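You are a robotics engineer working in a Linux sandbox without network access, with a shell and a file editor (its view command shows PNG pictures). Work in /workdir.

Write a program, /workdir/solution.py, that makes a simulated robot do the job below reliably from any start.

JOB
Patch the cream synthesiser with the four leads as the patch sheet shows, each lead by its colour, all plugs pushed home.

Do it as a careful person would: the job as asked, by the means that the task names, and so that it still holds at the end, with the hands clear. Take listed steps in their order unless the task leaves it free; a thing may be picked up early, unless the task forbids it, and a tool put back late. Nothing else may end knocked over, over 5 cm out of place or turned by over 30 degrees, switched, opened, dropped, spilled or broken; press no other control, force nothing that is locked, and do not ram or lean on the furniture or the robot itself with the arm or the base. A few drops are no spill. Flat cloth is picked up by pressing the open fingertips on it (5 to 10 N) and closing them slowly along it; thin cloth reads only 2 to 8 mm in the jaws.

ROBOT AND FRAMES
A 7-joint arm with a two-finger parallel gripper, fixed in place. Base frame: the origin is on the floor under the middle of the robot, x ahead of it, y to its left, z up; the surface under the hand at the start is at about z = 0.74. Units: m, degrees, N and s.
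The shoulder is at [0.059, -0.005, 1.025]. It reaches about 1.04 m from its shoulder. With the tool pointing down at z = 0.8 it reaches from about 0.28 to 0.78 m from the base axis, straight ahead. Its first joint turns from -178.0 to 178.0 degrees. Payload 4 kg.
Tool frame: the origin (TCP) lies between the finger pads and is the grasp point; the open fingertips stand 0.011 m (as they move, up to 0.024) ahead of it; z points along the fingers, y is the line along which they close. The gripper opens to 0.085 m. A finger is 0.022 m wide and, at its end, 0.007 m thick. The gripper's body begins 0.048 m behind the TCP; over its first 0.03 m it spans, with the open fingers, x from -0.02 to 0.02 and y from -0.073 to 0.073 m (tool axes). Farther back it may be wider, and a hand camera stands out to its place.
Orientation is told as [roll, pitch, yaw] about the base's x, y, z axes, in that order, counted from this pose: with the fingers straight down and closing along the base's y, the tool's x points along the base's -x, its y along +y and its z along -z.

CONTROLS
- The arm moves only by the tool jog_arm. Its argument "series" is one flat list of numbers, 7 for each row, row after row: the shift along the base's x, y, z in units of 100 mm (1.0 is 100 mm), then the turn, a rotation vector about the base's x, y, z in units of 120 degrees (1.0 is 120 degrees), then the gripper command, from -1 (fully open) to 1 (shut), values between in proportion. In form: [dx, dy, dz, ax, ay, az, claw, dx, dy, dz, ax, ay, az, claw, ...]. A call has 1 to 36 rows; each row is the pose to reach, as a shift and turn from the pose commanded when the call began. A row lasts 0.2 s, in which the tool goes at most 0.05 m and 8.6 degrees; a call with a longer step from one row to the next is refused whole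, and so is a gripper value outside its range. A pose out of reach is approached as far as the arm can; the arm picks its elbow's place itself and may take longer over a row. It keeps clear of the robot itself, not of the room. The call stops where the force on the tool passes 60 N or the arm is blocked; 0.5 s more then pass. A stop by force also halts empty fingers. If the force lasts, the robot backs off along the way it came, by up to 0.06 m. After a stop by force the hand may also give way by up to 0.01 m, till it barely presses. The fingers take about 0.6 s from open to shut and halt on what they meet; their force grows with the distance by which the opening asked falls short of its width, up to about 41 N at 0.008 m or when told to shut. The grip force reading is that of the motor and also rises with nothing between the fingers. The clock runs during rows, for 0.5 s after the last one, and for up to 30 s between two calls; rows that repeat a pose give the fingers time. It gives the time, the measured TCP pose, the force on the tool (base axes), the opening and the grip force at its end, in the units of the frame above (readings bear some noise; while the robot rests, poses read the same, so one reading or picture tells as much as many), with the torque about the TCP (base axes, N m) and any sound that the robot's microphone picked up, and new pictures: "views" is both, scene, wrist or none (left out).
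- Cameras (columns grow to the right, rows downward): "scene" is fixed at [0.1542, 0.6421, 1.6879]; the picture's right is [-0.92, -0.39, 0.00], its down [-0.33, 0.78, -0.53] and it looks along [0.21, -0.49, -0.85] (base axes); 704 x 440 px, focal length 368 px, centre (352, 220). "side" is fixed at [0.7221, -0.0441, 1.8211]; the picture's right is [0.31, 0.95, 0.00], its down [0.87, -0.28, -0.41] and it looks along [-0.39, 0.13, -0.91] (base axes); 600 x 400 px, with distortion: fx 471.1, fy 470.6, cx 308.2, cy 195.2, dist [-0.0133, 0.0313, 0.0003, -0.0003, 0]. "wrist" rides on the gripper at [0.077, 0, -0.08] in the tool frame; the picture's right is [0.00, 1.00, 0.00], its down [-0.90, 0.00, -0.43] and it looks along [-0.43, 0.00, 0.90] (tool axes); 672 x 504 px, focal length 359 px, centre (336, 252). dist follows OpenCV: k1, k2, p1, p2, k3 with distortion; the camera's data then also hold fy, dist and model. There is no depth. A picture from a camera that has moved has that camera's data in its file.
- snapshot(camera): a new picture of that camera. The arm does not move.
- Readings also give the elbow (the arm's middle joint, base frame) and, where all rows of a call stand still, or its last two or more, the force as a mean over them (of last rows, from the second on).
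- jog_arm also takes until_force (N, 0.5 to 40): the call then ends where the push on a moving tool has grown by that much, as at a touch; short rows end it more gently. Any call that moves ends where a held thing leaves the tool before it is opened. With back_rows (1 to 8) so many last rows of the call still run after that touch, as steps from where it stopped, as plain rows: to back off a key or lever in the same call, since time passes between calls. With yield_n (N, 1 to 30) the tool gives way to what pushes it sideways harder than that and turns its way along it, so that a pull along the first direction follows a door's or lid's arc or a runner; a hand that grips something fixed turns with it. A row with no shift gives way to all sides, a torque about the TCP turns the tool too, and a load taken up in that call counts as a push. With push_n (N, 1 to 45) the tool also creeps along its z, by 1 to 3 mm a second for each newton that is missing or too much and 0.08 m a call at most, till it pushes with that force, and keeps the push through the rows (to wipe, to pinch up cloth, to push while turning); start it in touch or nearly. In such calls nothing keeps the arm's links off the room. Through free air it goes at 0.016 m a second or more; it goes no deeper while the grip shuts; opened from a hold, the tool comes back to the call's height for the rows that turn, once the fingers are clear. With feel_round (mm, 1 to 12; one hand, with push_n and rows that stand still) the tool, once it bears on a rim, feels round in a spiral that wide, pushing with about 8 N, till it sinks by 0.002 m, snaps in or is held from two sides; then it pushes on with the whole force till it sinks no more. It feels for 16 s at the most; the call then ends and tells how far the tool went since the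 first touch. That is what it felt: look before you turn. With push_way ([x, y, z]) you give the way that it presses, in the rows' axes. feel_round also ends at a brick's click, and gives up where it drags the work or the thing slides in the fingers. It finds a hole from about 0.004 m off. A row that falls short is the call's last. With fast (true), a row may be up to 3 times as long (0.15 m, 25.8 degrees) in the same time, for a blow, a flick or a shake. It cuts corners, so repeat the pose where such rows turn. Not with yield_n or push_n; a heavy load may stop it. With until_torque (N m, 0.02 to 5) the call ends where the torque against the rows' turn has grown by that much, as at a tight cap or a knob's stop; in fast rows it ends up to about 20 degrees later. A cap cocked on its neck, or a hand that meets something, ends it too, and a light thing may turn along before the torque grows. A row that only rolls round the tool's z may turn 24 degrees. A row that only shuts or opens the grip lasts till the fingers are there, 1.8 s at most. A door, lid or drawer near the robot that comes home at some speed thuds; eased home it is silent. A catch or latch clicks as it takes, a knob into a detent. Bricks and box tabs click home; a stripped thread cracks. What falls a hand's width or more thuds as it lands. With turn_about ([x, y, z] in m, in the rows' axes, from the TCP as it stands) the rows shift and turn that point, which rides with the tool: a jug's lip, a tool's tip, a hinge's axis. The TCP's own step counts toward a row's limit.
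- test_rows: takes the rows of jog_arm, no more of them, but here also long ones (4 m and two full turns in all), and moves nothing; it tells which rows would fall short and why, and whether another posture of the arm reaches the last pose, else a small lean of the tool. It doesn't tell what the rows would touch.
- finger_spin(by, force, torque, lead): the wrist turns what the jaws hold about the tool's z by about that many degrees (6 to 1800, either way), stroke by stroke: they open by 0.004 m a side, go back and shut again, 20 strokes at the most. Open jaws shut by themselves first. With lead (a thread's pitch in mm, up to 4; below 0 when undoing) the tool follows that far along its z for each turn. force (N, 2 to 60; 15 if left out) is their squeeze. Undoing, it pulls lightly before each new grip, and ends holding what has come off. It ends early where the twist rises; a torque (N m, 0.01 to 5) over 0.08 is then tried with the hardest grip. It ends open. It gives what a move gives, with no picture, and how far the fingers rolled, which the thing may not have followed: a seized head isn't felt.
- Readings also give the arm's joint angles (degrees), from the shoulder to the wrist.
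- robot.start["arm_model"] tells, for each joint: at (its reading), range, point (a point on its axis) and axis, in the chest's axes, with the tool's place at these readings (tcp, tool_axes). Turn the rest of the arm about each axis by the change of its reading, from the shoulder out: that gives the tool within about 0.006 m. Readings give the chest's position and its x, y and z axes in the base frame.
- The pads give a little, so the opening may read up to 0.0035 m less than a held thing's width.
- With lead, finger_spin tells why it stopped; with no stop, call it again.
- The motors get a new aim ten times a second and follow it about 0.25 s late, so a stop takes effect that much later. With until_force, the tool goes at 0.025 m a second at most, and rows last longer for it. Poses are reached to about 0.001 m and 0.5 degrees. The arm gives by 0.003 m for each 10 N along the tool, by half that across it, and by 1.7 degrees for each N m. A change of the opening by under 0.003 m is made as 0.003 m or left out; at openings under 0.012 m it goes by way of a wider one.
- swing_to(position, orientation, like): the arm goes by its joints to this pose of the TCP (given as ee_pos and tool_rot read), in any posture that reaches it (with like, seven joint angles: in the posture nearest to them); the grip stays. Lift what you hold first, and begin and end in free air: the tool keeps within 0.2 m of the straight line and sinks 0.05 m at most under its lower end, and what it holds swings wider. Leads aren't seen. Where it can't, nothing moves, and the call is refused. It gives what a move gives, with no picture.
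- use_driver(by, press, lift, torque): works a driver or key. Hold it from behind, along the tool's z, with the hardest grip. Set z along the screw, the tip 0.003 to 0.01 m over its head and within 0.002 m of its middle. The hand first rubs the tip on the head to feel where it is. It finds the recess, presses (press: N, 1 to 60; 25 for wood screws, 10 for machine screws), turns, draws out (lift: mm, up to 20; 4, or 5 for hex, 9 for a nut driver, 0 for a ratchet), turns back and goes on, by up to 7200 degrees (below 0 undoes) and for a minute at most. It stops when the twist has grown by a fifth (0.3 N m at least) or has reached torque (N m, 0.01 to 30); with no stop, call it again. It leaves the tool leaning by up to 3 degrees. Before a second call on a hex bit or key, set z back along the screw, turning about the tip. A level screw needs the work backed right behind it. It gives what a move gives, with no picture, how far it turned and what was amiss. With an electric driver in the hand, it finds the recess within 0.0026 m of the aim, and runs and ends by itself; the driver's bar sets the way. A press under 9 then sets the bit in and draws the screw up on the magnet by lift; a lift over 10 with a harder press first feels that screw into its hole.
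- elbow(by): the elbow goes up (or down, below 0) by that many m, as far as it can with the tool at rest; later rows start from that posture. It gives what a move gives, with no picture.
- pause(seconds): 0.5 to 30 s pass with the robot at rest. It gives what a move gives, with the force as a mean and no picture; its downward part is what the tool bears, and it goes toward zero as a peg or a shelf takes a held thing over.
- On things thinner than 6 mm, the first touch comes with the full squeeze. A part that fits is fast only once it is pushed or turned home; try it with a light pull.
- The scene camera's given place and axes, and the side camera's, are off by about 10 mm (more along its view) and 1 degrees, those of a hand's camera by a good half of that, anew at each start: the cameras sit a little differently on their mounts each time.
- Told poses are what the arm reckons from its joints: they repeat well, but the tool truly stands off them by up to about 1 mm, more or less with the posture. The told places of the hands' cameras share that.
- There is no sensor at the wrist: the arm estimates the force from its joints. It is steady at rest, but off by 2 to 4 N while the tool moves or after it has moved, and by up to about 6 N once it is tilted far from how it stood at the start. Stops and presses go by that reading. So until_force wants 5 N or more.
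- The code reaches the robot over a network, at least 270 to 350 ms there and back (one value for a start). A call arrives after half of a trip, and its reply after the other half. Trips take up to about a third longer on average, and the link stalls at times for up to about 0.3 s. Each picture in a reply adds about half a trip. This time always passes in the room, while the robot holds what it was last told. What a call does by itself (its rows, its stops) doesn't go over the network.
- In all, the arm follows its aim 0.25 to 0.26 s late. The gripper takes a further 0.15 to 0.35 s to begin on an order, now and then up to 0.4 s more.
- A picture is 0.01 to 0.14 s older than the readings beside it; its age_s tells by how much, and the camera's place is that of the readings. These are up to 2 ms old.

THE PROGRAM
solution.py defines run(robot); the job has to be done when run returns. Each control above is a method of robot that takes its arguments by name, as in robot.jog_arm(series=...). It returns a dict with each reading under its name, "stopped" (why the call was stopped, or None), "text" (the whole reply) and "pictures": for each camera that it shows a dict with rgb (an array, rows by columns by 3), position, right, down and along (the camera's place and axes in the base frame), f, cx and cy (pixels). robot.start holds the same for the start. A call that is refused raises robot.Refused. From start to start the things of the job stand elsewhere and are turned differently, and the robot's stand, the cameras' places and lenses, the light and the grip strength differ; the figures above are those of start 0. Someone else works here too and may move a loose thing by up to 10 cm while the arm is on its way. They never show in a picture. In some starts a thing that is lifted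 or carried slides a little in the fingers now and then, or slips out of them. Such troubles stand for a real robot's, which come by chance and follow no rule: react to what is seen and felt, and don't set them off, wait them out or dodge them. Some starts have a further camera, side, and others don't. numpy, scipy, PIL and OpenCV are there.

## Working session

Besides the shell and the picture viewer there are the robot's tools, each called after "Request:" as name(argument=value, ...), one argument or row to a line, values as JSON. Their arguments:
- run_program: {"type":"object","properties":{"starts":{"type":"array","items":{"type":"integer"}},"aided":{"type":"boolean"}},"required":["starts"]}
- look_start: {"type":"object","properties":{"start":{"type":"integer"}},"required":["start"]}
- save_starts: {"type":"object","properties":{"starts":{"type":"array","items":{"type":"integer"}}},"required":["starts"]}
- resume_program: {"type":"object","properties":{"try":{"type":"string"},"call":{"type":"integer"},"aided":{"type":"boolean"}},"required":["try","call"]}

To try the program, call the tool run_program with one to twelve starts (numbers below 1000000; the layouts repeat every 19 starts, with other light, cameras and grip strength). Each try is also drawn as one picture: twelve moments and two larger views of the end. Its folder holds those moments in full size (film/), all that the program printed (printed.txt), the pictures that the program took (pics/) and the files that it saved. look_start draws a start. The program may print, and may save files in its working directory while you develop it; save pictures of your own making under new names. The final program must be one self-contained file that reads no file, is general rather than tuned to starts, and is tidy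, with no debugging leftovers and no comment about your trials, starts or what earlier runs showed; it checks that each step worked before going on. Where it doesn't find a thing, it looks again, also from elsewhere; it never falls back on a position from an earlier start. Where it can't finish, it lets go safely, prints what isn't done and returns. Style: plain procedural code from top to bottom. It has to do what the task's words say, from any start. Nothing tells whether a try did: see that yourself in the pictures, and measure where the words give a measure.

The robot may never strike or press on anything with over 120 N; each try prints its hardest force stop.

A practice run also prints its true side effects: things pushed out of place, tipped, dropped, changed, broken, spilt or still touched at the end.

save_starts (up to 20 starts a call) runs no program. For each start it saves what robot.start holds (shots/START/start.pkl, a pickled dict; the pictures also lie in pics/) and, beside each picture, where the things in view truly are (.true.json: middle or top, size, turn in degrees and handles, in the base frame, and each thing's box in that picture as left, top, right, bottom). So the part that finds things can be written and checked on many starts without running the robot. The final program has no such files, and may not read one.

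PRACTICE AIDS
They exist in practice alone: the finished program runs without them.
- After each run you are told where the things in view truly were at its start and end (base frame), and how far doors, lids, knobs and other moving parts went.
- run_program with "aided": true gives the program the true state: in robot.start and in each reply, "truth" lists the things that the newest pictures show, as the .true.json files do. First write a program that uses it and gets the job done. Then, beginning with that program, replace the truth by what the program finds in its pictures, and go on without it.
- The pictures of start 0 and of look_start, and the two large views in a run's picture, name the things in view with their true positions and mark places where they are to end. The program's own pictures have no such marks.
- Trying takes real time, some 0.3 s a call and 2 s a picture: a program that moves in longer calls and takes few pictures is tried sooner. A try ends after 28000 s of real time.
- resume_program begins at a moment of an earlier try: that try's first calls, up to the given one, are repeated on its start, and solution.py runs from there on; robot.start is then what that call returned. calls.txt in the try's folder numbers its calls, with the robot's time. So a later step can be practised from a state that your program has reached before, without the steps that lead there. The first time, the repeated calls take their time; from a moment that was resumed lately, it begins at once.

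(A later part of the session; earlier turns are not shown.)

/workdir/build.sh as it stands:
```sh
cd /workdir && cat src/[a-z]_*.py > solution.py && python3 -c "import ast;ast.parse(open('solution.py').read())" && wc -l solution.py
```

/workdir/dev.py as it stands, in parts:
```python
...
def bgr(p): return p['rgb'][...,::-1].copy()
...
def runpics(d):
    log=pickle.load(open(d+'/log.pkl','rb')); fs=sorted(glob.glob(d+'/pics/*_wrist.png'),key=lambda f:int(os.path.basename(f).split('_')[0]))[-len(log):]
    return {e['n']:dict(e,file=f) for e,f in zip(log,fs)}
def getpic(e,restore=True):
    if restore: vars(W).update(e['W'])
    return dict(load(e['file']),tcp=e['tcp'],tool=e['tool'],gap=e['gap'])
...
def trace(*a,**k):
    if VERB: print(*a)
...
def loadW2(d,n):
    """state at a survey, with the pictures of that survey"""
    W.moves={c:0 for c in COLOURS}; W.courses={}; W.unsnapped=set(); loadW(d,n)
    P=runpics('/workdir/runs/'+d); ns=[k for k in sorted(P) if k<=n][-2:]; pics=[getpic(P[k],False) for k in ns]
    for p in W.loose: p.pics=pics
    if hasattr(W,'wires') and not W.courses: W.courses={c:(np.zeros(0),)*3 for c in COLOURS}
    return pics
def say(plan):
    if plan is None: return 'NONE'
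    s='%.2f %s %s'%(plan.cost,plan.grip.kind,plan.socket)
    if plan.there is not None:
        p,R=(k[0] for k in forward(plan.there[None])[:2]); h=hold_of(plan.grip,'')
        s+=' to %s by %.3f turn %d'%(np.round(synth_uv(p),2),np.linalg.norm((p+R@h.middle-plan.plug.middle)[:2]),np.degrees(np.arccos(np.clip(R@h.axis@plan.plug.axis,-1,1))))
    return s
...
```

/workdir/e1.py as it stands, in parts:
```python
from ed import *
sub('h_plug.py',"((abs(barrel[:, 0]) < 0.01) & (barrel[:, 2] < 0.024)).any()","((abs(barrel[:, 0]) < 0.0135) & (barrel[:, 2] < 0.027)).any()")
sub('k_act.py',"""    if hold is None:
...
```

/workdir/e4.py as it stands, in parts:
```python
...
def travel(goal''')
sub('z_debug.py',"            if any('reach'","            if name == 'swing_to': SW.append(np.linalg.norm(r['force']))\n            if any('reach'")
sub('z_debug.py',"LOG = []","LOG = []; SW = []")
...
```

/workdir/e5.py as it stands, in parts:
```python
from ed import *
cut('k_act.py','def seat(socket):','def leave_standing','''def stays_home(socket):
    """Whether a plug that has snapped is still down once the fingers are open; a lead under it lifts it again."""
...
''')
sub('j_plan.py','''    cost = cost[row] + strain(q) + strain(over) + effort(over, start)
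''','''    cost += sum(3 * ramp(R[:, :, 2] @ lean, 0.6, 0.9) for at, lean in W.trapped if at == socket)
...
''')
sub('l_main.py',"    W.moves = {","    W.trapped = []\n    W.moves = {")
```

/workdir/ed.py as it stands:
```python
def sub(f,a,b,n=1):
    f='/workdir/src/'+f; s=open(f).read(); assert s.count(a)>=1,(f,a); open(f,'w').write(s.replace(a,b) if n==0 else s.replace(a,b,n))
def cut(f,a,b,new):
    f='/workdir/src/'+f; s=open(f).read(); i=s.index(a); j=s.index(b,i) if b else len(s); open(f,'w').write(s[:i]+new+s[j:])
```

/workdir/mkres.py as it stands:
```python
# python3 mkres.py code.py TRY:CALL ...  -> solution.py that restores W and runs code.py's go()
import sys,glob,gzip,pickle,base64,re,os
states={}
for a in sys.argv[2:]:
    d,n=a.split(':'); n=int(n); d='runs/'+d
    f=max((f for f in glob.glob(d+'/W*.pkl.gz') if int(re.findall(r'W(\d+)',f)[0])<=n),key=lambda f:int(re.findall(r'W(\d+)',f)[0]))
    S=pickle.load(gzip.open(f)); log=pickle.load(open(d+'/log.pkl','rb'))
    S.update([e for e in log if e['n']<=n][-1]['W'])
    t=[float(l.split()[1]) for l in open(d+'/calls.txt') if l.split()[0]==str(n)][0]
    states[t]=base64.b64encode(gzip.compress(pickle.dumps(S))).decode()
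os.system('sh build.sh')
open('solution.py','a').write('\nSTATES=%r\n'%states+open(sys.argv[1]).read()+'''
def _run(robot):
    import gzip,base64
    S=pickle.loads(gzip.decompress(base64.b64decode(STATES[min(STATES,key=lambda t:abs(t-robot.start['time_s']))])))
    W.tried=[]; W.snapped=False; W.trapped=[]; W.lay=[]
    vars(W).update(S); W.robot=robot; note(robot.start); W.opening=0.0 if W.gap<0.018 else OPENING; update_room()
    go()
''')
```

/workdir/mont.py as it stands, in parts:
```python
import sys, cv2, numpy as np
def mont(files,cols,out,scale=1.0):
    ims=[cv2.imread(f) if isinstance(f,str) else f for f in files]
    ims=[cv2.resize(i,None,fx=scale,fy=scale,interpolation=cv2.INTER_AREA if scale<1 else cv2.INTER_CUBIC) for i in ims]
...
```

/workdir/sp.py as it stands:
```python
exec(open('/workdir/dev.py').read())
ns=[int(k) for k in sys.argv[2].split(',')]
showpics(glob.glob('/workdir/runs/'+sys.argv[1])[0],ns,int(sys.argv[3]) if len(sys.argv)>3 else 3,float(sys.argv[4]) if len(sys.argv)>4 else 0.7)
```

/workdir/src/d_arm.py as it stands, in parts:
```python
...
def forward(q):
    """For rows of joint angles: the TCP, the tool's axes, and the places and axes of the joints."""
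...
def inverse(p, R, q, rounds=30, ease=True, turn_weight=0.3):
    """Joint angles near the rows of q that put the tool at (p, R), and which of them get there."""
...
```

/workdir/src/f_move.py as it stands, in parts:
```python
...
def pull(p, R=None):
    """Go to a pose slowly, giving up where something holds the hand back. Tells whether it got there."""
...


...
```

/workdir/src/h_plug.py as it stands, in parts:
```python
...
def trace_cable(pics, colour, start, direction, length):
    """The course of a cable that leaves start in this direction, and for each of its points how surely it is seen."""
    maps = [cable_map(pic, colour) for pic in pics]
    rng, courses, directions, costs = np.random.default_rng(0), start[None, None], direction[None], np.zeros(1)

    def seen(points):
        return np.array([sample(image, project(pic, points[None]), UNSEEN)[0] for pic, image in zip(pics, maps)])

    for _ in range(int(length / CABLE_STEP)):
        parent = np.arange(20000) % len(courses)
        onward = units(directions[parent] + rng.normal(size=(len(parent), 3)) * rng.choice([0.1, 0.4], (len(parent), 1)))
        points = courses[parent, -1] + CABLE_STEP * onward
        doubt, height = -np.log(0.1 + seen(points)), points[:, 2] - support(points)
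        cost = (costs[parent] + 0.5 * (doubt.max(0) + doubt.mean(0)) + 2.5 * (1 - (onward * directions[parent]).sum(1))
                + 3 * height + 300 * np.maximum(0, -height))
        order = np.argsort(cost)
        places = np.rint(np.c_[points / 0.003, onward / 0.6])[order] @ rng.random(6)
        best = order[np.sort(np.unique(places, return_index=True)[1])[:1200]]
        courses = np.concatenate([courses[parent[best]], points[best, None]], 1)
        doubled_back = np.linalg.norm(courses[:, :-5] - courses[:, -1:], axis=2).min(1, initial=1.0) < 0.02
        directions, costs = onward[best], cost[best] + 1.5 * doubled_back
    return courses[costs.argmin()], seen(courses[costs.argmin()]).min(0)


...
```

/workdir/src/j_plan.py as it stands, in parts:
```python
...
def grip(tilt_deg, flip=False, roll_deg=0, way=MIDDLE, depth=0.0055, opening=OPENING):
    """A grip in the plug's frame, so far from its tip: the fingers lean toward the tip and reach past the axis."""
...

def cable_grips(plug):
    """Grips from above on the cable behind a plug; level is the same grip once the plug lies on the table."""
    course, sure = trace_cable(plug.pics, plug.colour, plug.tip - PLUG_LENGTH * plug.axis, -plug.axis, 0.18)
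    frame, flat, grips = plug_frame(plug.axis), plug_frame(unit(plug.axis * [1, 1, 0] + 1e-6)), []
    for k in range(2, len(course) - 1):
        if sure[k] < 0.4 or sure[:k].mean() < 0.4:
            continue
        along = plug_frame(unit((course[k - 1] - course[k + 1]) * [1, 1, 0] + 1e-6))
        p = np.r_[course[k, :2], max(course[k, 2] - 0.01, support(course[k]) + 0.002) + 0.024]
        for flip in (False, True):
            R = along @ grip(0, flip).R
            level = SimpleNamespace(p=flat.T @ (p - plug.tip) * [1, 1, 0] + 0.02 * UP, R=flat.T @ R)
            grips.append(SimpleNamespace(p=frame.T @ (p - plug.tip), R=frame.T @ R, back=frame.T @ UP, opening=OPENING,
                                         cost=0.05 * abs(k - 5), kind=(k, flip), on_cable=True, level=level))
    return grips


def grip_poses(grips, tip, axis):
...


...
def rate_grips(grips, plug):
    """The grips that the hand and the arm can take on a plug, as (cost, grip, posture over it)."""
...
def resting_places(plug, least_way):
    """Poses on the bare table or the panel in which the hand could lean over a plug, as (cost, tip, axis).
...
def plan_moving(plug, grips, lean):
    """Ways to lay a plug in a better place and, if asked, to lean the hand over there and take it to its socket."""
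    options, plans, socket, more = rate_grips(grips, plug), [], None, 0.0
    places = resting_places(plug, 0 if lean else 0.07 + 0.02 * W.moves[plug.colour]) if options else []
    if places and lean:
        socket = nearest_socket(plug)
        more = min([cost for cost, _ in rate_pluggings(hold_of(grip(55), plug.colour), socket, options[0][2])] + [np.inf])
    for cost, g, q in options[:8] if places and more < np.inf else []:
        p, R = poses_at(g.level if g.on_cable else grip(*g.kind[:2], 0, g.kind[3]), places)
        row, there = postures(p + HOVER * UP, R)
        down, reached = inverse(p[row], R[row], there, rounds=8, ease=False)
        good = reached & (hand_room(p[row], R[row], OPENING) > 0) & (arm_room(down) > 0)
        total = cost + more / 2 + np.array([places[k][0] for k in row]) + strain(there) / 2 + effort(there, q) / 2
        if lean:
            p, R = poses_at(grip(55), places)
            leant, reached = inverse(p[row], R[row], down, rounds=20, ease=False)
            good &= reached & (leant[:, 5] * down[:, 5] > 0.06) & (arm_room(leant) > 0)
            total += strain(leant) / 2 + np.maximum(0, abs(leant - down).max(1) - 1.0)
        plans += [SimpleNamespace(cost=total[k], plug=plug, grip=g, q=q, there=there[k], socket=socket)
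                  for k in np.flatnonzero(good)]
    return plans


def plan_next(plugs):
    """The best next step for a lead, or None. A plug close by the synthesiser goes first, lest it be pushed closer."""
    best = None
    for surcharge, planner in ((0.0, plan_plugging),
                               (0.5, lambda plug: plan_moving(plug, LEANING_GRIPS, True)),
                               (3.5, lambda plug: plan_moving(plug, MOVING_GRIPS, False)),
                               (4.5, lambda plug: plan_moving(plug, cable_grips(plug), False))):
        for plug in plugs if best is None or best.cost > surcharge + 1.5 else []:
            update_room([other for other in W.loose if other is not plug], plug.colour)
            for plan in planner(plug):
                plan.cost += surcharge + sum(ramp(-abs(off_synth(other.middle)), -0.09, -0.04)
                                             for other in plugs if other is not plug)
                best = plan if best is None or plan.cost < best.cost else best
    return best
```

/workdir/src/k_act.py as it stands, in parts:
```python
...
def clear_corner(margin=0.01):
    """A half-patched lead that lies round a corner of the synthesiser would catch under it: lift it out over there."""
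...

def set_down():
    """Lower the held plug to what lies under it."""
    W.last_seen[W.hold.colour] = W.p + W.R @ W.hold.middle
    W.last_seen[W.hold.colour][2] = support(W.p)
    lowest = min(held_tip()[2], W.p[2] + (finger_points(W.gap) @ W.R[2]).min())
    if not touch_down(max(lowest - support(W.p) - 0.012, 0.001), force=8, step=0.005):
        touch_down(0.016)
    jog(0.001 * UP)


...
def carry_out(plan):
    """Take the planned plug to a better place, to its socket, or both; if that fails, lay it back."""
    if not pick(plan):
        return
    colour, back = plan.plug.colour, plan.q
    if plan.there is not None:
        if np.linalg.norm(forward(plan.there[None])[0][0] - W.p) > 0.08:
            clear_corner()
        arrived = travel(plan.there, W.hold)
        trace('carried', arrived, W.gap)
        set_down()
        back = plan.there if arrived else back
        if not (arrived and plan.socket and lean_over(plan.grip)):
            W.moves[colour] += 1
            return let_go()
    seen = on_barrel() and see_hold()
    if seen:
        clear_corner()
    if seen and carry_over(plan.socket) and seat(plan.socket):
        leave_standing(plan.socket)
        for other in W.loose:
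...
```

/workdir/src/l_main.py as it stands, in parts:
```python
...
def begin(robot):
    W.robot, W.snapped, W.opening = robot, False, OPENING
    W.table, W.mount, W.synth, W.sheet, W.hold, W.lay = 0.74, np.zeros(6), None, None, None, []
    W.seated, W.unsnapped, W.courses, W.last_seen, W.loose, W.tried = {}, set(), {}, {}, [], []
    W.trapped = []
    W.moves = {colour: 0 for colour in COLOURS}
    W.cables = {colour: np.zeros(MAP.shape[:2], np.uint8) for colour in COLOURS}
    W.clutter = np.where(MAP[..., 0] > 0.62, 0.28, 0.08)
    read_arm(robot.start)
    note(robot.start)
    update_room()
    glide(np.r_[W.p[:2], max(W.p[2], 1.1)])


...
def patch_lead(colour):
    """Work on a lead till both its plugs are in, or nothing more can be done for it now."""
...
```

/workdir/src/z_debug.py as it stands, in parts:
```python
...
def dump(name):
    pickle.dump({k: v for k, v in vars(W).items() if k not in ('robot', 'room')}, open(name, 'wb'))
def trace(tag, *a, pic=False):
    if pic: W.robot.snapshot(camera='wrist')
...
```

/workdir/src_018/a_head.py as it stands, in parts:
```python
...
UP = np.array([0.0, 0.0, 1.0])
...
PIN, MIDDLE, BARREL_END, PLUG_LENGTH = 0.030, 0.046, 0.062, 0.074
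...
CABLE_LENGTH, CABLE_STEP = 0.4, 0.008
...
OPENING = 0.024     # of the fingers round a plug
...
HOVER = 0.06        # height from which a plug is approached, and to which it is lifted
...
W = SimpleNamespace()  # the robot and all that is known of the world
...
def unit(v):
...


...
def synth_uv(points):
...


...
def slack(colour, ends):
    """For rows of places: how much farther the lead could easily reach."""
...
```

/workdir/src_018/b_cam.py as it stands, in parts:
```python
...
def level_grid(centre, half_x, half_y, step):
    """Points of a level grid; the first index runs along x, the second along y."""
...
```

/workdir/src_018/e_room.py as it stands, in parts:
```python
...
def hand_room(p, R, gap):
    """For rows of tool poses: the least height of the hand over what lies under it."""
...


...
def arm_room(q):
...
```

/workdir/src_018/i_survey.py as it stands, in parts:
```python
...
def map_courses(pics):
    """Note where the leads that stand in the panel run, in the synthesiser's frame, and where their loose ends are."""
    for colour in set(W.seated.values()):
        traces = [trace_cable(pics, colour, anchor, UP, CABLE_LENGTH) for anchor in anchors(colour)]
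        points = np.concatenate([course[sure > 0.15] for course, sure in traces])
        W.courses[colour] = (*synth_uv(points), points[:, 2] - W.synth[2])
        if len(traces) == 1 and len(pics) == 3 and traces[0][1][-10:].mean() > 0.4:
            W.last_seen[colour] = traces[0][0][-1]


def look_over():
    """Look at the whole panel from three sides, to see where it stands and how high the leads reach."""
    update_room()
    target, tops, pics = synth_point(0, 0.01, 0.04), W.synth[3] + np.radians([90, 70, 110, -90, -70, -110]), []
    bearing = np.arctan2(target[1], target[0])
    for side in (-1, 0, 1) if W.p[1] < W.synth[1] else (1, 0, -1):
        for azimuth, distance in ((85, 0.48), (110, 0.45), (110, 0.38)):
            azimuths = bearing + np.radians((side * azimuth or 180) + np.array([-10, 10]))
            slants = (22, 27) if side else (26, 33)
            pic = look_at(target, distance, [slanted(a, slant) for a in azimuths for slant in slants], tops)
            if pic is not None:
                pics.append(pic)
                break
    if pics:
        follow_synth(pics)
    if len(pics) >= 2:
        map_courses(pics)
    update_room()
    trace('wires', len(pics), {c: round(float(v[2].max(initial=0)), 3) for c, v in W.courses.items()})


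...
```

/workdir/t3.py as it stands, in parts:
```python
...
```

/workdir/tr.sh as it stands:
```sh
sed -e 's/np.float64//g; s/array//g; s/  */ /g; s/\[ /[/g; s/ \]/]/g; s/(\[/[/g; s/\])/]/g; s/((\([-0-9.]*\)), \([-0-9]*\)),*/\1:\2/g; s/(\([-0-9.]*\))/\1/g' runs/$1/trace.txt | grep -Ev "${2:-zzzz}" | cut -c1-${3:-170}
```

Request:
resume_program(
  try="018_start29",
  call=501,
  aided=true,
)

```text
start 29: the program ran to its end; ended at 1207 s after 17 calls; force stops 0; side effects: ps green b is still touched; picture: runs/021_start29/film.png
truly, at the start (base frame, m): red patch lead middle [0.448, 0.562, 0.744]; red patch plug middle [0.318, 0.532, 0.747], turned 100.0 degrees; red patch plug middle [0.315, 0.572, 0.747], turned -91.0 degrees; blue patch lead middle [0.49, -0.004, 0.744]; blue patch plug middle [0.361, -0.036, 0.747], turned 102.0 degrees; blue patch plug middle [0.357, 0.004, 0.747], turned -90.0 degrees; yellow patch lead middle [0.439, -0.088, 0.744]; yellow patch plug middle [0.307, -0.109, 0.747], turned 97.0 degrees; yellow patch plug middle [0.307, -0.069, 0.747], turned -96.0 degrees; green patch lead middle [0.448, -0.203, 0.744]; green patch plug middle [0.314, -0.206, 0.747], turned 90.0 degrees; green patch plug middle [0.32, -0.166, 0.747], turned -104.0 degrees; patch synthesiser amplifier knob middle [0.492, 0.1, 0.807], turned to 135.0 degrees (shut 0.0, open 270.0); patch synthesiser modulator knob middle [0.487, 0.185, 0.807], turned to 135.0 degrees (shut 0.0, open 270.0)
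truly, at the end (base frame, m): red patch lead middle [0.495, 0.314, 0.833]; red patch plug middle [0.437, 0.267, 0.805], turned 113.0 degrees; red patch plug middle [0.433, 0.352, 0.805], turned -61.0 degrees; blue patch lead middle [0.49, 0.053, 0.787]; blue patch plug middle [0.446, 0.097, 0.805], turned 66.0 degrees; blue patch plug middle [0.344, 0.024, 0.747], turned -81.0 degrees; yellow patch lead middle [0.419, 0.145, 0.83]; yellow patch plug middle [0.358, 0.093, 0.805], turned 125.0 degrees; yellow patch plug middle [0.441, 0.182, 0.805], turned 28.0 degrees; green patch lead middle [0.36, 0.197, 0.849]; green patch plug middle [0.397, 0.18, 0.805], turned 117.0 degrees; green patch plug middle [0.349, 0.263, 0.805], turned 155.0 degrees; patch synthesiser middle [0.421, 0.224, 0.77], turned -87.0 degrees; patch synthesiser filter knob middle [0.483, 0.27, 0.807], turned to 135.0 degrees (shut 0.0, open 270.0); patch synthesiser oscillator knob middle [0.478, 0.355, 0.807], turned to 135.0 degrees (shut 0.0, open 270.0); patch synthesiser modulator knob middle [0.487, 0.185, 0.807], turned to 135.0 degrees (shut 0.0, open 270.0)
truly, parts that move: patch synthesiser amplifier knob turns from 0 (shut) to 270 (open) degrees: 135 at the start, 135 to 135 on the way, 135 at the end; patch synthesiser modulator knob turns from 0 (shut) to 270 (open) degrees: 135 at the start, 135 to 135 on the way, 135 at the end; patch synthesiser filter knob turns from 0 (shut) to 270 (open) degrees: 135 at the start, 135 to 135 on the way, 135 at the end; patch synthesiser oscillator knob turns from 0 (shut) to 270 (open) degrees: 135 at the start, 135 to 135 on the way, 135 at the end
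```

```bash
cd /workdir && sh tr.sh 021_start29 'hold|holes|offset' 170
```

```text
4 1185 anew [0.0007 -0.0005 0.2599] [-1.2 -0.7 -1.3]
6 1190 q [73. 25. -8. 126. 63. 56. 35.]
7 1190 aim [-0.0009 -0.0002 0.0549] 0.3458
9 1194 aim [0.0005 -0.001 0.0159] 0.4129
11 1199 entered [0.0005 -0. -0.0115] [-0.5 0.3 5.7]
14 1204 TEXT None : snap
15 1205 pushed True [8.6:8 5.3:7 2.1:8] [0.0016 -0.0002 -0.0298] [0.4 2.2 15.8]
16 1206 seat True
17 1206 swingforce [1.9 2.3]
```

Request:
resume_program(
  try="018_start25",
  call=586,
  aided=true,
)

```text
start 25: the program ran to its end; ended at 1456 s after 54 calls; force stops 0; side effects: ps green a is still touched; ps yellow is still touched; ps green is still touched; picture: runs/022_start25/film.png
truly, at the start (base frame, m): red patch lead middle [0.526, 0.395, 0.744]; red patch plug middle [0.399, 0.435, 0.747], turned -135.0 degrees; red patch plug middle [0.417, 0.471, 0.747], turned -123.0 degrees; blue patch lead middle [0.475, -0.059, 0.744]; blue patch plug middle [0.347, -0.098, 0.747], turned 104.0 degrees; blue patch plug middle [0.341, -0.059, 0.747], turned -87.0 degrees; yellow patch lead middle [0.422, -0.208, 0.744]; yellow patch plug middle [0.29, -0.224, 0.747], turned 99.0 degrees; yellow patch plug middle [0.291, -0.183, 0.747], turned -99.0 degrees; green patch lead middle [0.461, -0.283, 0.744]; green patch plug middle [0.328, -0.296, 0.747], turned 94.0 degrees; green patch plug middle [0.33, -0.256, 0.747], turned -119.0 degrees; patch synthesiser amplifier knob middle [0.547, 0.071, 0.807], turned to 135.0 degrees (shut 0.0, open 270.0); patch synthesiser modulator knob middle [0.527, 0.153, 0.807], turned to 135.0 degrees (shut 0.0, open 270.0); patch sheet middle [0.765,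 0.072, 0.873], turned -82.0 degrees; patch synthesiser middle [0.454, 0.179, 0.77], turned -76.0 degrees
truly, at the end (base frame, m): red patch lead middle [0.505, 0.345, 0.79]; red patch plug middle [0.441, 0.307, 0.805], turned -71.0 degrees; red patch plug middle [0.476, 0.478, 0.747], turned 144.0 degrees; blue patch lead middle [0.468, 0.138, 0.826]; blue patch plug middle [0.503, 0.06, 0.805], turned 102.0 degrees; blue patch plug middle [0.419, 0.214, 0.805], turned 39.0 degrees; yellow patch lead middle [0.47, 0.074, 0.829]; yellow patch plug middle [0.417, 0.038, 0.805], turned 104.0 degrees; yellow patch plug middle [0.482, 0.142, 0.805], turned -27.0 degrees; green patch lead middle [0.413, 0.165, 0.852]; green patch plug middle [0.376, 0.203, 0.805], turned 113.0 degrees; green patch plug middle [0.439, 0.132, 0.805], turned 103.0 degrees; patch synthesiser middle [0.454, 0.179, 0.77], turned -76.0 degrees; patch synthesiser filter knob middle [0.506, 0.236, 0.807], turned to 135.0 degrees (shut 0.0, open 270.0); patch synthesiser modulator knob middle [0.527, 0.153, 0.807], turned to 135.0 degrees (shut 0.0, open 270.0); patch synthesiser oscillator knob middle [0.485, 0.318, 0.807], turned to 135.0 degrees (shut 0.0, open 270.0)
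truly, parts that move: patch synthesiser amplifier knob turns from 0 (shut) to 270 (open) degrees: 135 at the start, 135 to 135 on the way, 135 at the end; patch synthesiser modulator knob turns from 0 (shut) to 270 (open) degrees: 135 at the start, 135 to 135 on the way, 135 at the end; patch synthesiser filter knob turns from 0 (shut) to 270 (open) degrees: 135 at the start, 135 to 135 on the way, 135 at the end; patch synthesiser oscillator knob turns from 0 (shut) to 270 (open) degrees: 135 at the start, 135 to 135 on the way, 135 at the end
```

```bash
cd /workdir; sh tr.sh 022_start25 'hold|holes|offset' 170
```

```text
4 1377 anew [-0. -0.0021 0.2649] [1.2 -1.2 -2.9]
7 1386 q [3. 35. 7. 106. -44. 76. -33.]
8 1386 aim [-0.0021 0.0046 0.0551] 4.4919
10 1390 aim [-0.0007 -0.0007 0.0151] 1.1093
12 1394 entered [0.0003 0.0011 -0.0002] [-2.1 1. -3.]
13 1396 entered [0.0004 0.0006 -0.0131] [-3.5 1.1 1.3]
18 1404 pushed False [7.6:7 5.8:10 5.0:14 4.5:19 2.6:22] [0.0004 0.0016 -0.0284] [-2.3 -2.8 23.4]
23 1410 shifted 0.067 0.0072
30 1421 pushed False [9.1:8 9.1:15 8.8:22 8.3:28 7.9:33 7.8:41 7.8:46] [0.0005 0.0019 -0.0232] [-3.8 -2.8 43.6]
32 1423 TRAPPED
36 1428 shifted 0.046 0.0141
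38 1432 sweep [-0.875 -0.4841 0.] 27
42 1438 swept [-0.4 0.7 -1.6]
45 1441 aim [-0.0004 -0.0006 0.0159] 0.1229
47 1446 entered [0.0008 0.0003 -0.0112] [-2.9 0.6 0.1]
51 1453 TEXT None : snap
52 1454 pushed True [11.6:13 6.4:8 4.1:9 1.3:10] [0.0005 0.0008 -0.0297] [-4.5 -0.3 14.2]
53 1456 seat True
54 1456 swingforce [3. 3.6 4.4]
```

```bash
cd /workdir && sh build.sh; grep -n "NOPLAN" runs/01[78]*/trace.txt | cut -c1-80; python3 -c "
exec(open('dev.py').read())
ims=[]
for d,n in (('018_start29',112),('018_start31',598)):
    pics=loadW2(d,n); ims+=[bgr(p) for p in pics]
mont(ims,2,'/workdir/v/a.png',0.8)
"
```

```text
1964 solution.py
runs/018_start26/trace.txt:138:416 992 NOPLAN
runs/018_start26/trace.txt:140:468 1088 NOPLAN
runs/018_start26/trace.txt:143:543 1239 NOPLAN
runs/018_start26/trace.txt:145:598 1339 NOPLAN
runs/018_start26/trace.txt:148:674 1497 NOPLAN
runs/018_start26/trace.txt:150:726 1596 NOPLAN
runs/018_start26/trace.txt:153:801 1748 NOPLAN
runs/018_start26/trace.txt:155:853 1844 NOPLAN
runs/018_start29/trace.txt:28:112 279 NOPLAN
runs/018_start29/trace.txt:262:749 1557 NOPLAN
runs/018_start29/trace.txt:266:766 1592 NOPLAN
runs/018_start29/trace.txt:270:783 1626 NOPLAN
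runs/018_start31/trace.txt:176:598 1313 NOPLAN
```

View /workdir/v/a.png

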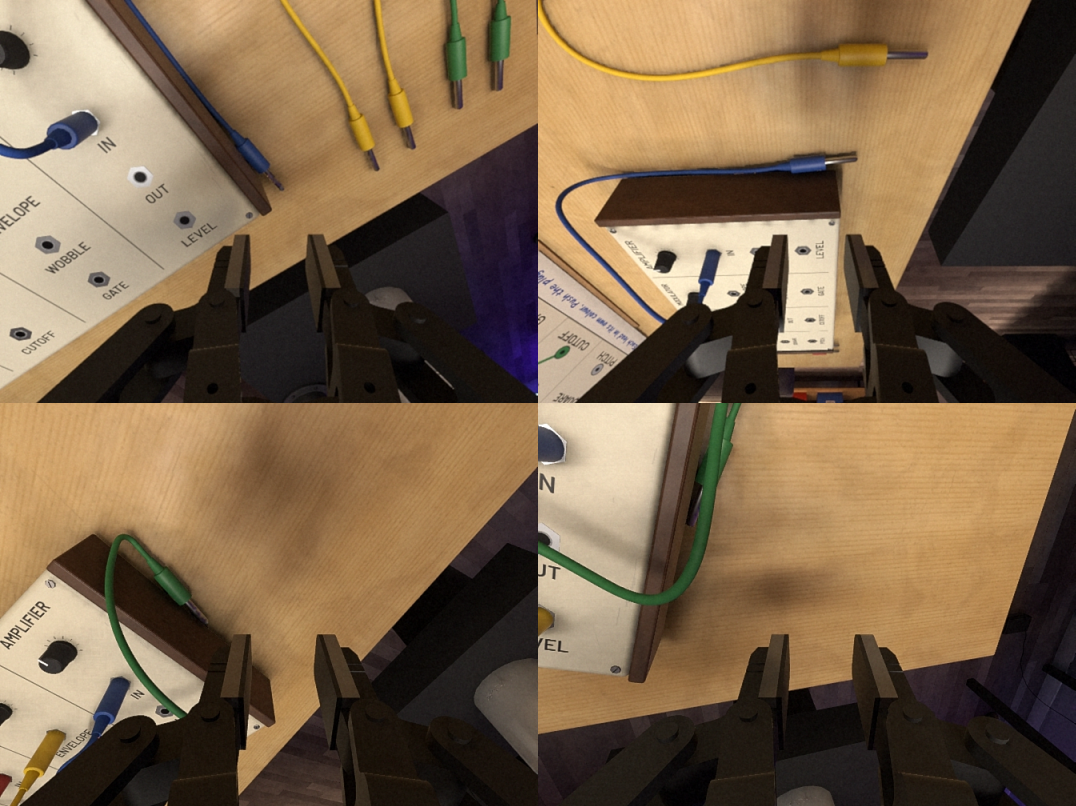

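```bash
cd /workdir && cat > e6.py <<'E'
from ed import *
sub('j_plan.py','def cable_grips(plug):','def cable_grips(plug, length):')
sub('j_plan.py','-plug.axis, 0.18)','-plug.axis, length)')
sub('j_plan.py','def plan_next(plugs):','''def plan_dragging(plug):
    """Ways to grip a plug's cable wherever it is free, and to draw it toward a better place as far as the lead allows."""
    options, plans = rate_grips(cable_grips(plug, 0.3), plug), []
    for _, tip, axis in resting_places(plug, 0.08)[:1] if options else []:
        way = 0.14 * unit((tip - MIDDLE * axis - plug.middle) * [1, 1, 0])
        for cost, g, q in options[:12]:
            (p,), (R,) = grip_poses([g], plug.tip, plug.axis)
            goals = level_grid(np.r_[p[:2], W.synth[2] + 0.06], 0.14, 0.14, 0.02).reshape(-1, 3)
            goals = goals[slack(plug.colour, goals - 0.02 * UP) > g.kind[0] * CABLE_STEP - 0.02]
            R = np.tile(R, (len(goals), 1, 1))
            there, good = inverse(goals, R, np.tile(q, (len(goals), 1)), rounds=15, ease=False)
            good &= (np.minimum(hand_room(goals, R, OPENING), arm_room(there)) > 0.01) & ((goals - p) @ unit(way) > 0.03)
            plans += [SimpleNamespace(cost=cost + 20 * np.linalg.norm((goals[k] - p - way)[:2]), plug=plug, grip=g, q=q,
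                                      there=there[k], socket=None, dragging=True) for k in np.flatnonzero(good)]
    return plans


def plan_next(plugs):''')
sub('j_plan.py','''                               (4.5, lambda plug: plan_moving(plug, cable_grips(plug), False))):''','''                               (4.5, lambda plug: plan_moving(plug, cable_grips(plug, 0.18), False)),
                               (9.0, plan_dragging)):''')
sub('j_plan.py','there=there[k], socket=socket)\n','there=there[k], socket=socket,\n                                  dragging=False)\n')
sub('k_act.py','''        if np.linalg.norm(forward(plan.there[None])[0][0] - W.p) > 0.08:
''','''        if not plan.grip.on_cable and np.linalg.norm(forward(plan.there[None])[0][0] - W.p) > 0.08:
''')
sub('k_act.py','''        set_down()
        back = plan.there''','''        if not plan.dragging:
            set_down()
        back = plan.there''')
E
python3 e6.py; cat > t41.py <<'E'
exec(open('dev.py').read())
for d,n,c in (('018_start29',112,'blue'),('018_start29',749,'blue'),('018_start31',598,'green')):
    loadW2(d,n); pl=[p for p in W.loose if p.colour==c]; t=time.time(); plan=plan_next(pl); print(d,n,say(plan),round(time.time()-t,1))
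    p=pl[0]; co,s=trace_cable(p.pics,c,p.tip-PLUG_LENGTH*p.axis,-p.axis,0.3)
    print(np.round(np.c_[np.array(synth_uv(co)).T,co[:,2]-W.synth[2],s][::4],2).tolist())
    print([(round(float(c),1),g.kind) for c,g,q in rate_grips(cable_grips(p,0.3),p)][:10])
    if plan: print('from',np.round(synth_uv(forward(plan.q[None])[0][0]),2))
E
python3 t41.py
```

```text
018_start29 112 NONE 1.1
[[0.19, -0.05, -0.05, 1.0], [0.19, -0.02, -0.05, 0.99], [0.19, 0.01, -0.05, 0.99], [0.19, 0.05, -0.06, 0.94], [0.19, 0.08, -0.05, 0.15], [0.19, 0.11, -0.05, 0.15], [0.18, 0.14, -0.05, 0.15], [0.17, 0.17, -0.05, 0.15], [0.15, 0.19, -0.06, 0.15], [0.12, 0.21, -0.06, 0.15]]
[]
018_start29 749 NONE 0.9
[[0.19, -0.05, -0.05, 1.0], [0.19, -0.02, -0.05, 0.96], [0.19, 0.01, -0.05, 0.98], [0.19, 0.05, -0.05, 0.87], [0.19, 0.08, -0.05, 0.15], [0.19, 0.11, -0.06, 0.15], [0.18, 0.14, -0.06, 0.15], [0.17, 0.17, -0.05, 0.15], [0.15, 0.19, -0.05, 0.15], [0.12, 0.2, -0.06, 0.15]]
[]
018_start31 598 NONE 1.0
[[0.2, 0.07, -0.05, 0.01], [0.21, 0.09, -0.03, 0.15], [0.21, 0.09, -0.0, 0.15], [0.2, 0.07, 0.02, 0.15], [0.2, 0.05, 0.04, 0.74], [0.2, 0.02, 0.06, 0.28], [0.2, -0.0, 0.07, 0.15], [0.18, -0.02, 0.05, 0.15], [0.18, -0.03, 0.02, 0.15], [0.19, -0.04, -0.01, 0.15]]
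[]
```

```bash
cd /workdir && cat > e7.py <<'E'
from ed import *
sub('h_plug.py',"seen(courses[costs.argmin()]).min(0)","seen(courses[costs.argmin()])")
sub('h_plug.py',"and for each of its points how surely it is seen.","and how surely each picture shows its points.")
sub('i_survey.py',"course[sure > 0.15] for","course[sure.min(0) > 0.15] for")
sub('i_survey.py',"traces[0][1][-10:].mean()","traces[0][1].min(0)[-10:].mean()")
sub('i_survey.py',"""    if len(pics) >= 2:
        map_courses(pics)
""","""    if len(pics) >= 2:
        map_courses(pics)
    W.views = pics
""")
sub('l_main.py',"    W.trapped = []\n","    W.trapped, W.views = [], []\n")
sub('j_plan.py','def cable_grips(plug, length):','def cable_grips(plug, pics, length):')
sub('j_plan.py',"""    course, sure = trace_cable(plug.pics, plug.colour, plug.tip - PLUG_LENGTH * plug.axis, -plug.axis, length)
""","""    course, sure = trace_cable(pics, plug.colour, plug.tip - PLUG_LENGTH * plug.axis, -plug.axis, length)
    sure = np.sort(sure, 0)[-2:].min(0)
""")
sub('j_plan.py','cable_grips(plug, 0.3)','cable_grips(plug, plug.pics + W.views, 0.3)')
sub('j_plan.py','cable_grips(plug, 0.18)','cable_grips(plug, plug.pics, 0.18)')
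sub('z_debug.py',"if k not in ('robot', 'room')}\n        d['loose']","if k not in ('robot', 'room', 'views')}\n        d['loose']")
E
python3 e7.py; cat >> dev.py <<'E'
_l2=loadW2
def loadW2(d,n):
    pics=_l2(d,n); P=runpics('/workdir/runs/'+d)
    w=[l.split() for l in open('/workdir/runs/'+d+'/trace.txt') if ' wires ' in l and int(l.split()[0])<=n]
    W.views=[getpic(P[k],False) for k in [k for k in sorted(P) if k<=int(w[-1][0])][-int(w[-1][3]):]] if w else []
    return pics
E
sed -i 's/trace_cable(p.pics,/trace_cable(p.pics+W.views,/; s/synth\[2\],s\]/synth[2],np.sort(s,0)[-2]]/; s/cable_grips(p,0.3)/cable_grips(p,p.pics+W.views,0.3)/' t41.py; python3 t41.py
```

```text
018_start29 112 11.35 (24, True) None to [0.27 0.11] by 0.082 turn 0 2.2
[[0.19, -0.05, -0.05, 1.0], [0.19, -0.02, -0.05, 0.93], [0.19, 0.01, -0.05, 0.99], [0.19, 0.05, -0.06, 0.77], [0.19, 0.08, -0.06, 0.77], [0.19, 0.11, -0.05, 0.85], [0.19, 0.13, -0.04, 0.89], [0.2, 0.13, -0.0, 0.95], [0.18, 0.11, 0.02, 0.94], [0.17, 0.09, 0.03, 0.9]]
[(1.0, (24, True)), (1.1, (24, True)), (1.1, (24, True)), (1.1, (24, True)), (1.1, (24, True)), (1.1, (25, True)), (1.1, (25, True)), (1.1, (25, True)), (1.1, (25, True)), (1.2, (25, True))]
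from [0.19 0.13]
018_start29 749 11.19 (24, True) None to [0.29 0.06] by 0.117 turn 0 1.8
[[0.19, -0.05, -0.05, 1.0], [0.19, -0.02, -0.05, 0.99], [0.19, 0.01, -0.05, 0.9], [0.19, 0.05, -0.05, 0.66], [0.19, 0.08, -0.05, 0.53], [0.19, 0.11, -0.06, 0.9], [0.2, 0.13, -0.03, 0.97], [0.2, 0.13, -0.0, 0.99], [0.19, 0.11, 0.01, 1.0], [0.17, 0.08, 0.03, 0.99]]
[(1.0, (24, True)), (1.0, (24, True)), (1.0, (24, True)), (1.1, (24, True)), (1.1, (24, True)), (1.1, (24, True)), (1.1, (25, True)), (1.1, (25, True)), (1.1, (25, True)), (1.1, (25, True))]
from [0.2  0.13]
018_start31 598 9.36 (9, False) None to [ 0.26 -0.05] by 0.141 turn 0 2.1
[[0.2, 0.07, -0.05, 0.7], [0.2, 0.08, -0.02, 0.85], [0.19, 0.07, 0.01, 0.67], [0.2, 0.06, 0.04, 0.99], [0.2, 0.03, 0.06, 0.88], [0.2, 0.0, 0.07, 0.93], [0.19, -0.02, 0.05, 0.94], [0.16, -0.02, 0.04, 0.84], [0.13, -0.01, 0.04, 0.8], [0.1, -0.0, 0.05, 0.94]]
[(0.3, (9, False)), (0.3, (9, False)), (0.3, (9, False)), (0.3, (9, False)), (0.3, (9, False)), (0.3, (9, False)), (0.3, (10, False)), (0.3, (10, False)), (0.3, (10, False)), (0.3, (10, False))]
from [0.19 0.07]
```

```bash
cd /workdir && cat > c1.py <<'E'
def go():
    W.views=[]; look_over(); patch_lead('blue' if W.robot.start['time_s']<500 else 'green')
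E
python3 mkres.py c1.py 018_start29:112 018_start31:598
```

```text
1986 solution.py
```

Request:
resume_program(
  try="018_start29",
  call=112,
  aided=true,
)

```text
start 29: the program ran to its end; ended at 493 s after 91 calls; force stops 0; side effects: none; picture: runs/023_start29/film.png
truly, at the start (base frame, m): red patch lead middle [0.448, 0.562, 0.744]; red patch plug middle [0.318, 0.532, 0.747], turned 100.0 degrees; red patch plug middle [0.315, 0.572, 0.747], turned -91.0 degrees; blue patch lead middle [0.49, -0.004, 0.744]; blue patch plug middle [0.361, -0.036, 0.747], turned 102.0 degrees; blue patch plug middle [0.357, 0.004, 0.747], turned -90.0 degrees; yellow patch lead middle [0.439, -0.088, 0.744]; yellow patch plug middle [0.307, -0.109, 0.747], turned 97.0 degrees; yellow patch plug middle [0.307, -0.069, 0.747], turned -96.0 degrees; green patch lead middle [0.448, -0.203, 0.744]; green patch plug middle [0.314, -0.206, 0.747], turned 90.0 degrees; green patch plug middle [0.32, -0.166, 0.747], turned -104.0 degrees; patch synthesiser amplifier knob middle [0.492, 0.1, 0.807], turned to 135.0 degrees (shut 0.0, open 270.0); patch synthesiser modulator knob middle [0.487, 0.185, 0.807], turned to 135.0 degrees (shut 0.0, open 270.0)
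truly, at the end (base frame, m): red patch lead middle [0.448, 0.562, 0.744]; red patch plug middle [0.318, 0.532, 0.747], turned 100.0 degrees; red patch plug middle [0.315, 0.572, 0.747], turned -91.0 degrees; blue patch lead middle [0.485, 0.177, 0.858]; blue patch plug middle [0.446, 0.097, 0.806], turned 67.0 degrees; blue patch plug middle [0.393, 0.265, 0.805], turned -134.0 degrees; yellow patch lead middle [0.439, -0.088, 0.744]; yellow patch plug middle [0.307, -0.109, 0.747], turned 98.0 degrees; yellow patch plug middle [0.307, -0.069, 0.747], turned -96.0 degrees; green patch lead middle [0.448, -0.203, 0.744]; green patch plug middle [0.314, -0.206, 0.747], turned 90.0 degrees; green patch plug middle [0.32, -0.166, 0.747], turned -104.0 degrees; patch synthesiser amplifier knob middle [0.492, 0.1, 0.807], turned to 135.0 degrees (shut 0.0, open 270.0); patch synthesiser modulator knob middle [0.487, 0.185, 0.807], turned to 135.0 degrees (shut 0.0, open 270.0); patch synthesiser filter knob middle [0.483, 0.27, 0.807], turned to 135.0 degrees (shut 0.0, open 270.0)
truly, parts that move: patch synthesiser amplifier knob turns from 0 (shut) to 270 (open) degrees: 135 at the start, 135 to 135 on the way, 135 at the end; patch synthesiser modulator knob turns from 0 (shut) to 270 (open) degrees: 135 at the start, 135 to 135 on the way, 135 at the end; patch synthesiser filter knob turns from 0 (shut) to 270 (open) degrees: 135 at the start, 135 to 135 on the way, 135 at the end; patch synthesiser oscillator knob turns from 0 (shut) to 270 (open) degrees: 135 at the start, 135 to 135 on the way, 135 at the end
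```

```bash
cd /workdir; sh tr.sh 023_start29 'hold|holes|offset|aim|entered' 170
```

```text
7 292 wires 3 {'blue': 0.071}
13 303 survey blue [([0.3533, 0.026 , 0.7478], [-0.99, -0.13, -0.03], 0.79)]
13 303 plan 11.2649 (24, True) 0.024 True None [3. 39. -1. 91. 1. 50. -29.]
18 321 again 0.0 0.0 0.6094
22 329 gripped 0.0032 [-0.9 0.3 1.3]
26 338 TAUT [-6.7 13. -8.6]
26 338 carried False 0.0032
31 353 TEXT None : thud
36 362 wires 3 {'blue': 0.07}
41 372 survey blue [([0.585 , -0.0232, 0.7479], [0.91, 0.41, -0.08], 0.75)]
41 372 plan 2.134 (15, False, 0, 0.046) 0.024 True (1, 1) [-2. 37. 6. 99. -16. 36. 44.]
45 390 again 0.8435 1.0 0.7229
48 398 gripped 0.014 [-0.9 0.1 0.4]
52 413 carried True 0.0135
59 424 slid [0.0003 -0.0028 0.0008] [True True True] 0
61 428 leant 0.014 [0.5 1.2 -0.8] [-0.0006 -0.0005 -0.0003]
65 439 corner 0.0046 [0.185 0.105] 18 True [0.23 0.15 0.25] [0.7 0. -1.9]
79 463 TEXT None : snap
80 465 pushed True [11.0:14 5.1:10 2.7:10 0.7:13] [0.0012 -0.0016 -0.0303] [-2.4 -2.2 21.4]
91 492 wires 3 {'blue': 0.077}
91 492 swingforce [2.1 2.1 2.1 2.1 17.]
```

```bash
cd /workdir && sed -n '130,146p' runs/023_start29/calls.txt | tr '\n' ';'; python3 -c "
exec(open('dev.py').read())
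P=runpics('runs/023_start29'); print([k for k in P if k<45])
"; python3 sp.py 023_start29 18,26,32,36 2 0.7
```

```text
130 320.9 s snapshot;131 324.1 s jog_arm;132 326.5 s jog_arm;133 327.7 s jog_arm;134 329.3 s jog_arm;135 332.5 s jog_arm;136 336.6 s jog_arm;137 338.2 s swing_to;138 338.5 s snapshot;139 342.1 s jog_arm;140 343.9 s jog_arm;141 346.3 s jog_arm;142 349.9 s jog_arm;143 352.8 s swing_to;144 353.1 s snapshot;145 358.4 s swing_to;146 358.7 s snapshot;[3, 5, 7, 10, 13, 18, 26, 32, 34, 36, 39, 41]
```

View /workdir/v/a.png

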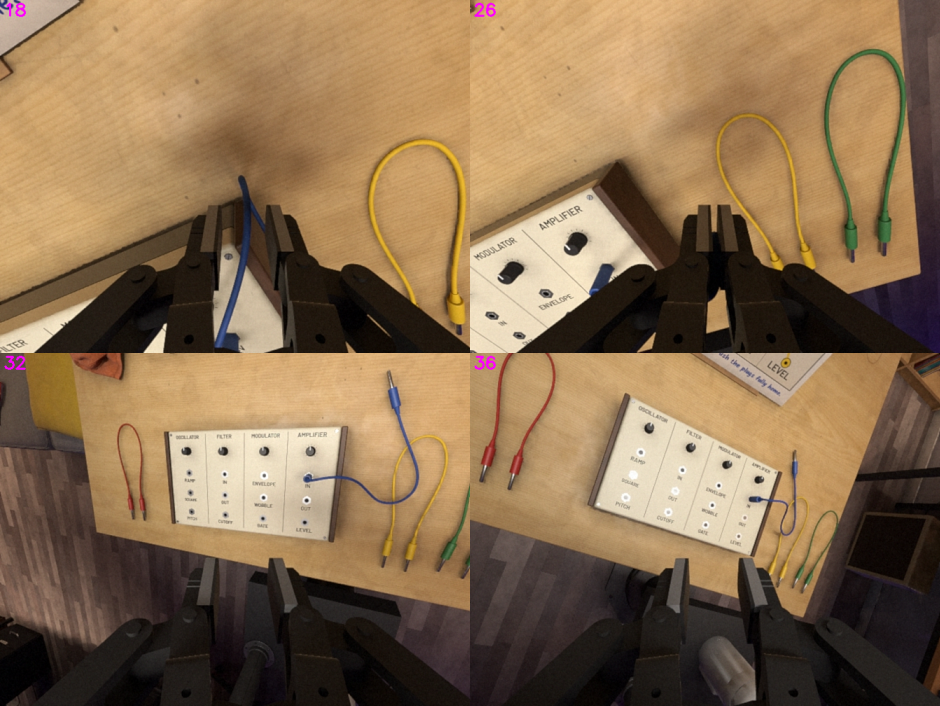

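```bash
cd /workdir && cat > e8.py <<'E'
from ed import *
sub('j_plan.py',"level_grid(np.r_[p[:2], W.synth[2] + 0.06], 0.14, 0.14, 0.02)","level_grid(p + HOVER * UP, 0.14, 0.14, 0.02)")
sub('j_plan.py',"> g.kind[0] * CABLE_STEP - 0.02]","> g.kind[0] * CABLE_STEP]")
cut('k_act.py',"    if plan.there is not None:\n","        back = plan.there",'''    if plan.there is not None:
        p = forward(plan.there[None])[0][0]
        if not plan.grip.on_cable and np.linalg.norm(p - W.p) > 0.08:
            clear_corner()
        arrived = pull(p) if plan.dragging else travel(plan.there, W.hold)
        trace('carried', arrived, W.gap)
        set_down()
''')
E
python3 e8.py; python3 t41.py | grep start; grep -n "def set_down" -A9 src/k_act.py; python3 mkres.py c1.py 018_start29:112 018_start31:598
```

```text
018_start29 112 11.73 (24, True) None to [0.25 0.11] by 0.063 turn 0 2.1
018_start29 749 11.49 (24, True) None to [0.27 0.07] by 0.100 turn 0 2.1
018_start31 598 9.36 (9, False) None to [ 0.26 -0.05] by 0.141 turn 0 2.2
84:def set_down():
85-    """Lower the held plug to what lies under it."""
86-    W.last_seen[W.hold.colour] = W.p + W.R @ W.hold.middle
87-    W.last_seen[W.hold.colour][2] = support(W.p)
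88-    lowest = min(held_tip()[2], W.p[2] + (finger_points(W.gap) @ W.R[2]).min())
89-    if not touch_down(max(lowest - support(W.p) - 0.012, 0.001), force=8, step=0.005):
90-        touch_down(0.016)
91-    jog(0.001 * UP)
92-
93-
1986 solution.py
```

Request:
resume_program(
  try="018_start29",
  call=112,
  aided=true,
)

```text
start 29: the program ran to its end; ended at 731 s after 187 calls; force stops 0; side effects: none; picture: runs/024_start29/film.png
truly, at the start (base frame, m): red patch lead middle [0.448, 0.562, 0.744]; red patch plug middle [0.318, 0.532, 0.747], turned 100.0 degrees; red patch plug middle [0.315, 0.572, 0.747], turned -91.0 degrees; blue patch lead middle [0.49, -0.004, 0.744]; blue patch plug middle [0.361, -0.036, 0.747], turned 102.0 degrees; blue patch plug middle [0.357, 0.004, 0.747], turned -90.0 degrees; yellow patch lead middle [0.439, -0.088, 0.744]; yellow patch plug middle [0.307, -0.109, 0.747], turned 97.0 degrees; yellow patch plug middle [0.307, -0.069, 0.747], turned -96.0 degrees; green patch lead middle [0.448, -0.203, 0.744]; green patch plug middle [0.314, -0.206, 0.747], turned 90.0 degrees; green patch plug middle [0.32, -0.166, 0.747], turned -104.0 degrees; patch synthesiser amplifier knob middle [0.492, 0.1, 0.807], turned to 135.0 degrees (shut 0.0, open 270.0); patch synthesiser modulator knob middle [0.487, 0.185, 0.807], turned to 135.0 degrees (shut 0.0, open 270.0)
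truly, at the end (base frame, m): red patch lead middle [0.448, 0.562, 0.744]; red patch plug middle [0.318, 0.532, 0.747], turned 100.0 degrees; red patch plug middle [0.315, 0.572, 0.747], turned -91.0 degrees; blue patch lead middle [0.475, 0.035, 0.781]; blue patch plug middle [0.446, 0.097, 0.806], turned 65.0 degrees; blue patch plug middle [0.325, 0.021, 0.747], turned -83.0 degrees; yellow patch lead middle [0.439, -0.088, 0.744]; yellow patch plug middle [0.307, -0.109, 0.747], turned 96.0 degrees; yellow patch plug middle [0.307, -0.069, 0.747], turned -96.0 degrees; green patch lead middle [0.448, -0.203, 0.744]; green patch plug middle [0.314, -0.206, 0.747], turned 90.0 degrees; green patch plug middle [0.32, -0.166, 0.747], turned -104.0 degrees; patch synthesiser oscillator knob middle [0.478, 0.354, 0.807], turned to 135.0 degrees (shut 0.0, open 270.0); patch synthesiser filter knob middle [0.483, 0.27, 0.807], turned to 135.0 degrees (shut 0.0, open 270.0); patch synthesiser middle [0.421, 0.224, 0.77], turned -87.0 degrees; patch synthesiser modulator knob middle [0.487, 0.185, 0.807], turned to 135.0 degrees (shut 0.0, open 270.0)
truly, parts that move: patch synthesiser amplifier knob turns from 0 (shut) to 270 (open) degrees: 135 at the start, 135 to 135 on the way, 135 at the end; patch synthesiser modulator knob turns from 0 (shut) to 270 (open) degrees: 135 at the start, 135 to 135 on the way, 135 at the end; patch synthesiser filter knob turns from 0 (shut) to 270 (open) degrees: 135 at the start, 135 to 135 on the way, 135 at the end; patch synthesiser oscillator knob turns from 0 (shut) to 270 (open) degrees: 135 at the start, 135 to 135 on the way, 135 at the end
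```

```bash
cd /workdir; sh tr.sh 024_start29 'hold|holes|offset|aim|entered' 170
```

```text
7 292 wires 3 {'blue': 0.077}
13 303 survey blue [([0.3534, 0.026 , 0.7479], [-0.99, -0.13, -0.03], 0.79)]
13 303 plan 11.5075 (23, True) 0.024 True None [3. 39. -2. 92. 1. 49. -24.]
18 321 again 0.0 0.0 0.6087
22 330 gripped 0.0032 [-1.4 -0.5 1.2]
24 337 carried True 0.0032
36 369 wires 3 {'blue': 0.064}
44 384 survey blue [([0.3305, 0.0166, 0.7499], [-0.96, -0.24, 0.13], 0.71)]
44 384 plan 6.5426 (-15, False, -25, 0.037) 0.02 True (1, 1) [-36. 25. -10. 136. -37. 35. -112.]
49 399 again 0.816 0.93333334 0.714
50 403 SHORT jog_arm ['out of reach, approached as far as the arm can']
51 407 SHORT jog_arm ['out of reach, approached as far as the arm can']
53 408 BLOCKED [0.002 -0.0021 0.0018] [0.4 -0.3 6.7]
53 408 gripped 0.02 [0.4 -0.3 6.7]
54 412 NOPICK False 0.02
62 432 wires 3 {'blue': 0.067}
68 443 survey blue [([0.3296, 0.0179, 0.7481], [-0.99, -0.13, -0.02], 0.76)]
68 443 plan 10.9175 (23, False) 0.024 True None [10. 26. 6. 105. -3. 49. -73.]
72 456 again 0.9089 1.0 0.7578
76 466 gripped 0.0032 [-0.2 -0.3 0.4]
79 472 carried False 0.0032
91 503 wires 3 {'blue': 0.056}
99 517 survey blue [([0.3343, 0.0177, 0.747], [-0.99, -0.13, -0.02], 0.76)]
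99 517 plan 10.0872 (18, True) 0.024 True None [2. 29. -0. 107. 0. 44. -99.]
104 532 again 0.8686 0.93333334 0.7723
108 541 gripped 0.0027 [-1. 2. 0.5]
111 547 carried False 0.0027
123 580 wires 3 {'blue': 0.054}
131 594 survey blue [([0.3341, 0.0194, 0.747], [-0.99, -0.15, -0.02], 0.77)]
131 594 plan 10.534 (19, True) 0.024 True None [0. 30. -3. 105. 2. 45. -69.]
136 609 again 0.9116 1.0 0.7805
140 618 gripped 0.0025 [-0.9 -0.3 0.4]
143 625 carried False 0.0025
155 655 wires 3 {'blue': 0.057}
163 669 survey blue [([0.334 , 0.0202, 0.7472], [-0.99, -0.11, -0.02], 0.78)]
163 669 plan 10.999 (20, True) 0.024 True None [-2. 31. -5. 104. 3. 45. -50.]
168 685 again 0.0 0.0 0.5991
172 694 gripped 0.002 [-2.3 2.1 2.]
175 700 carried False 0.002
187 731 wires 3 {'blue': 0.056}
187 731 swingforce [2.4 2.4 2.4 2.6 2.7]
```

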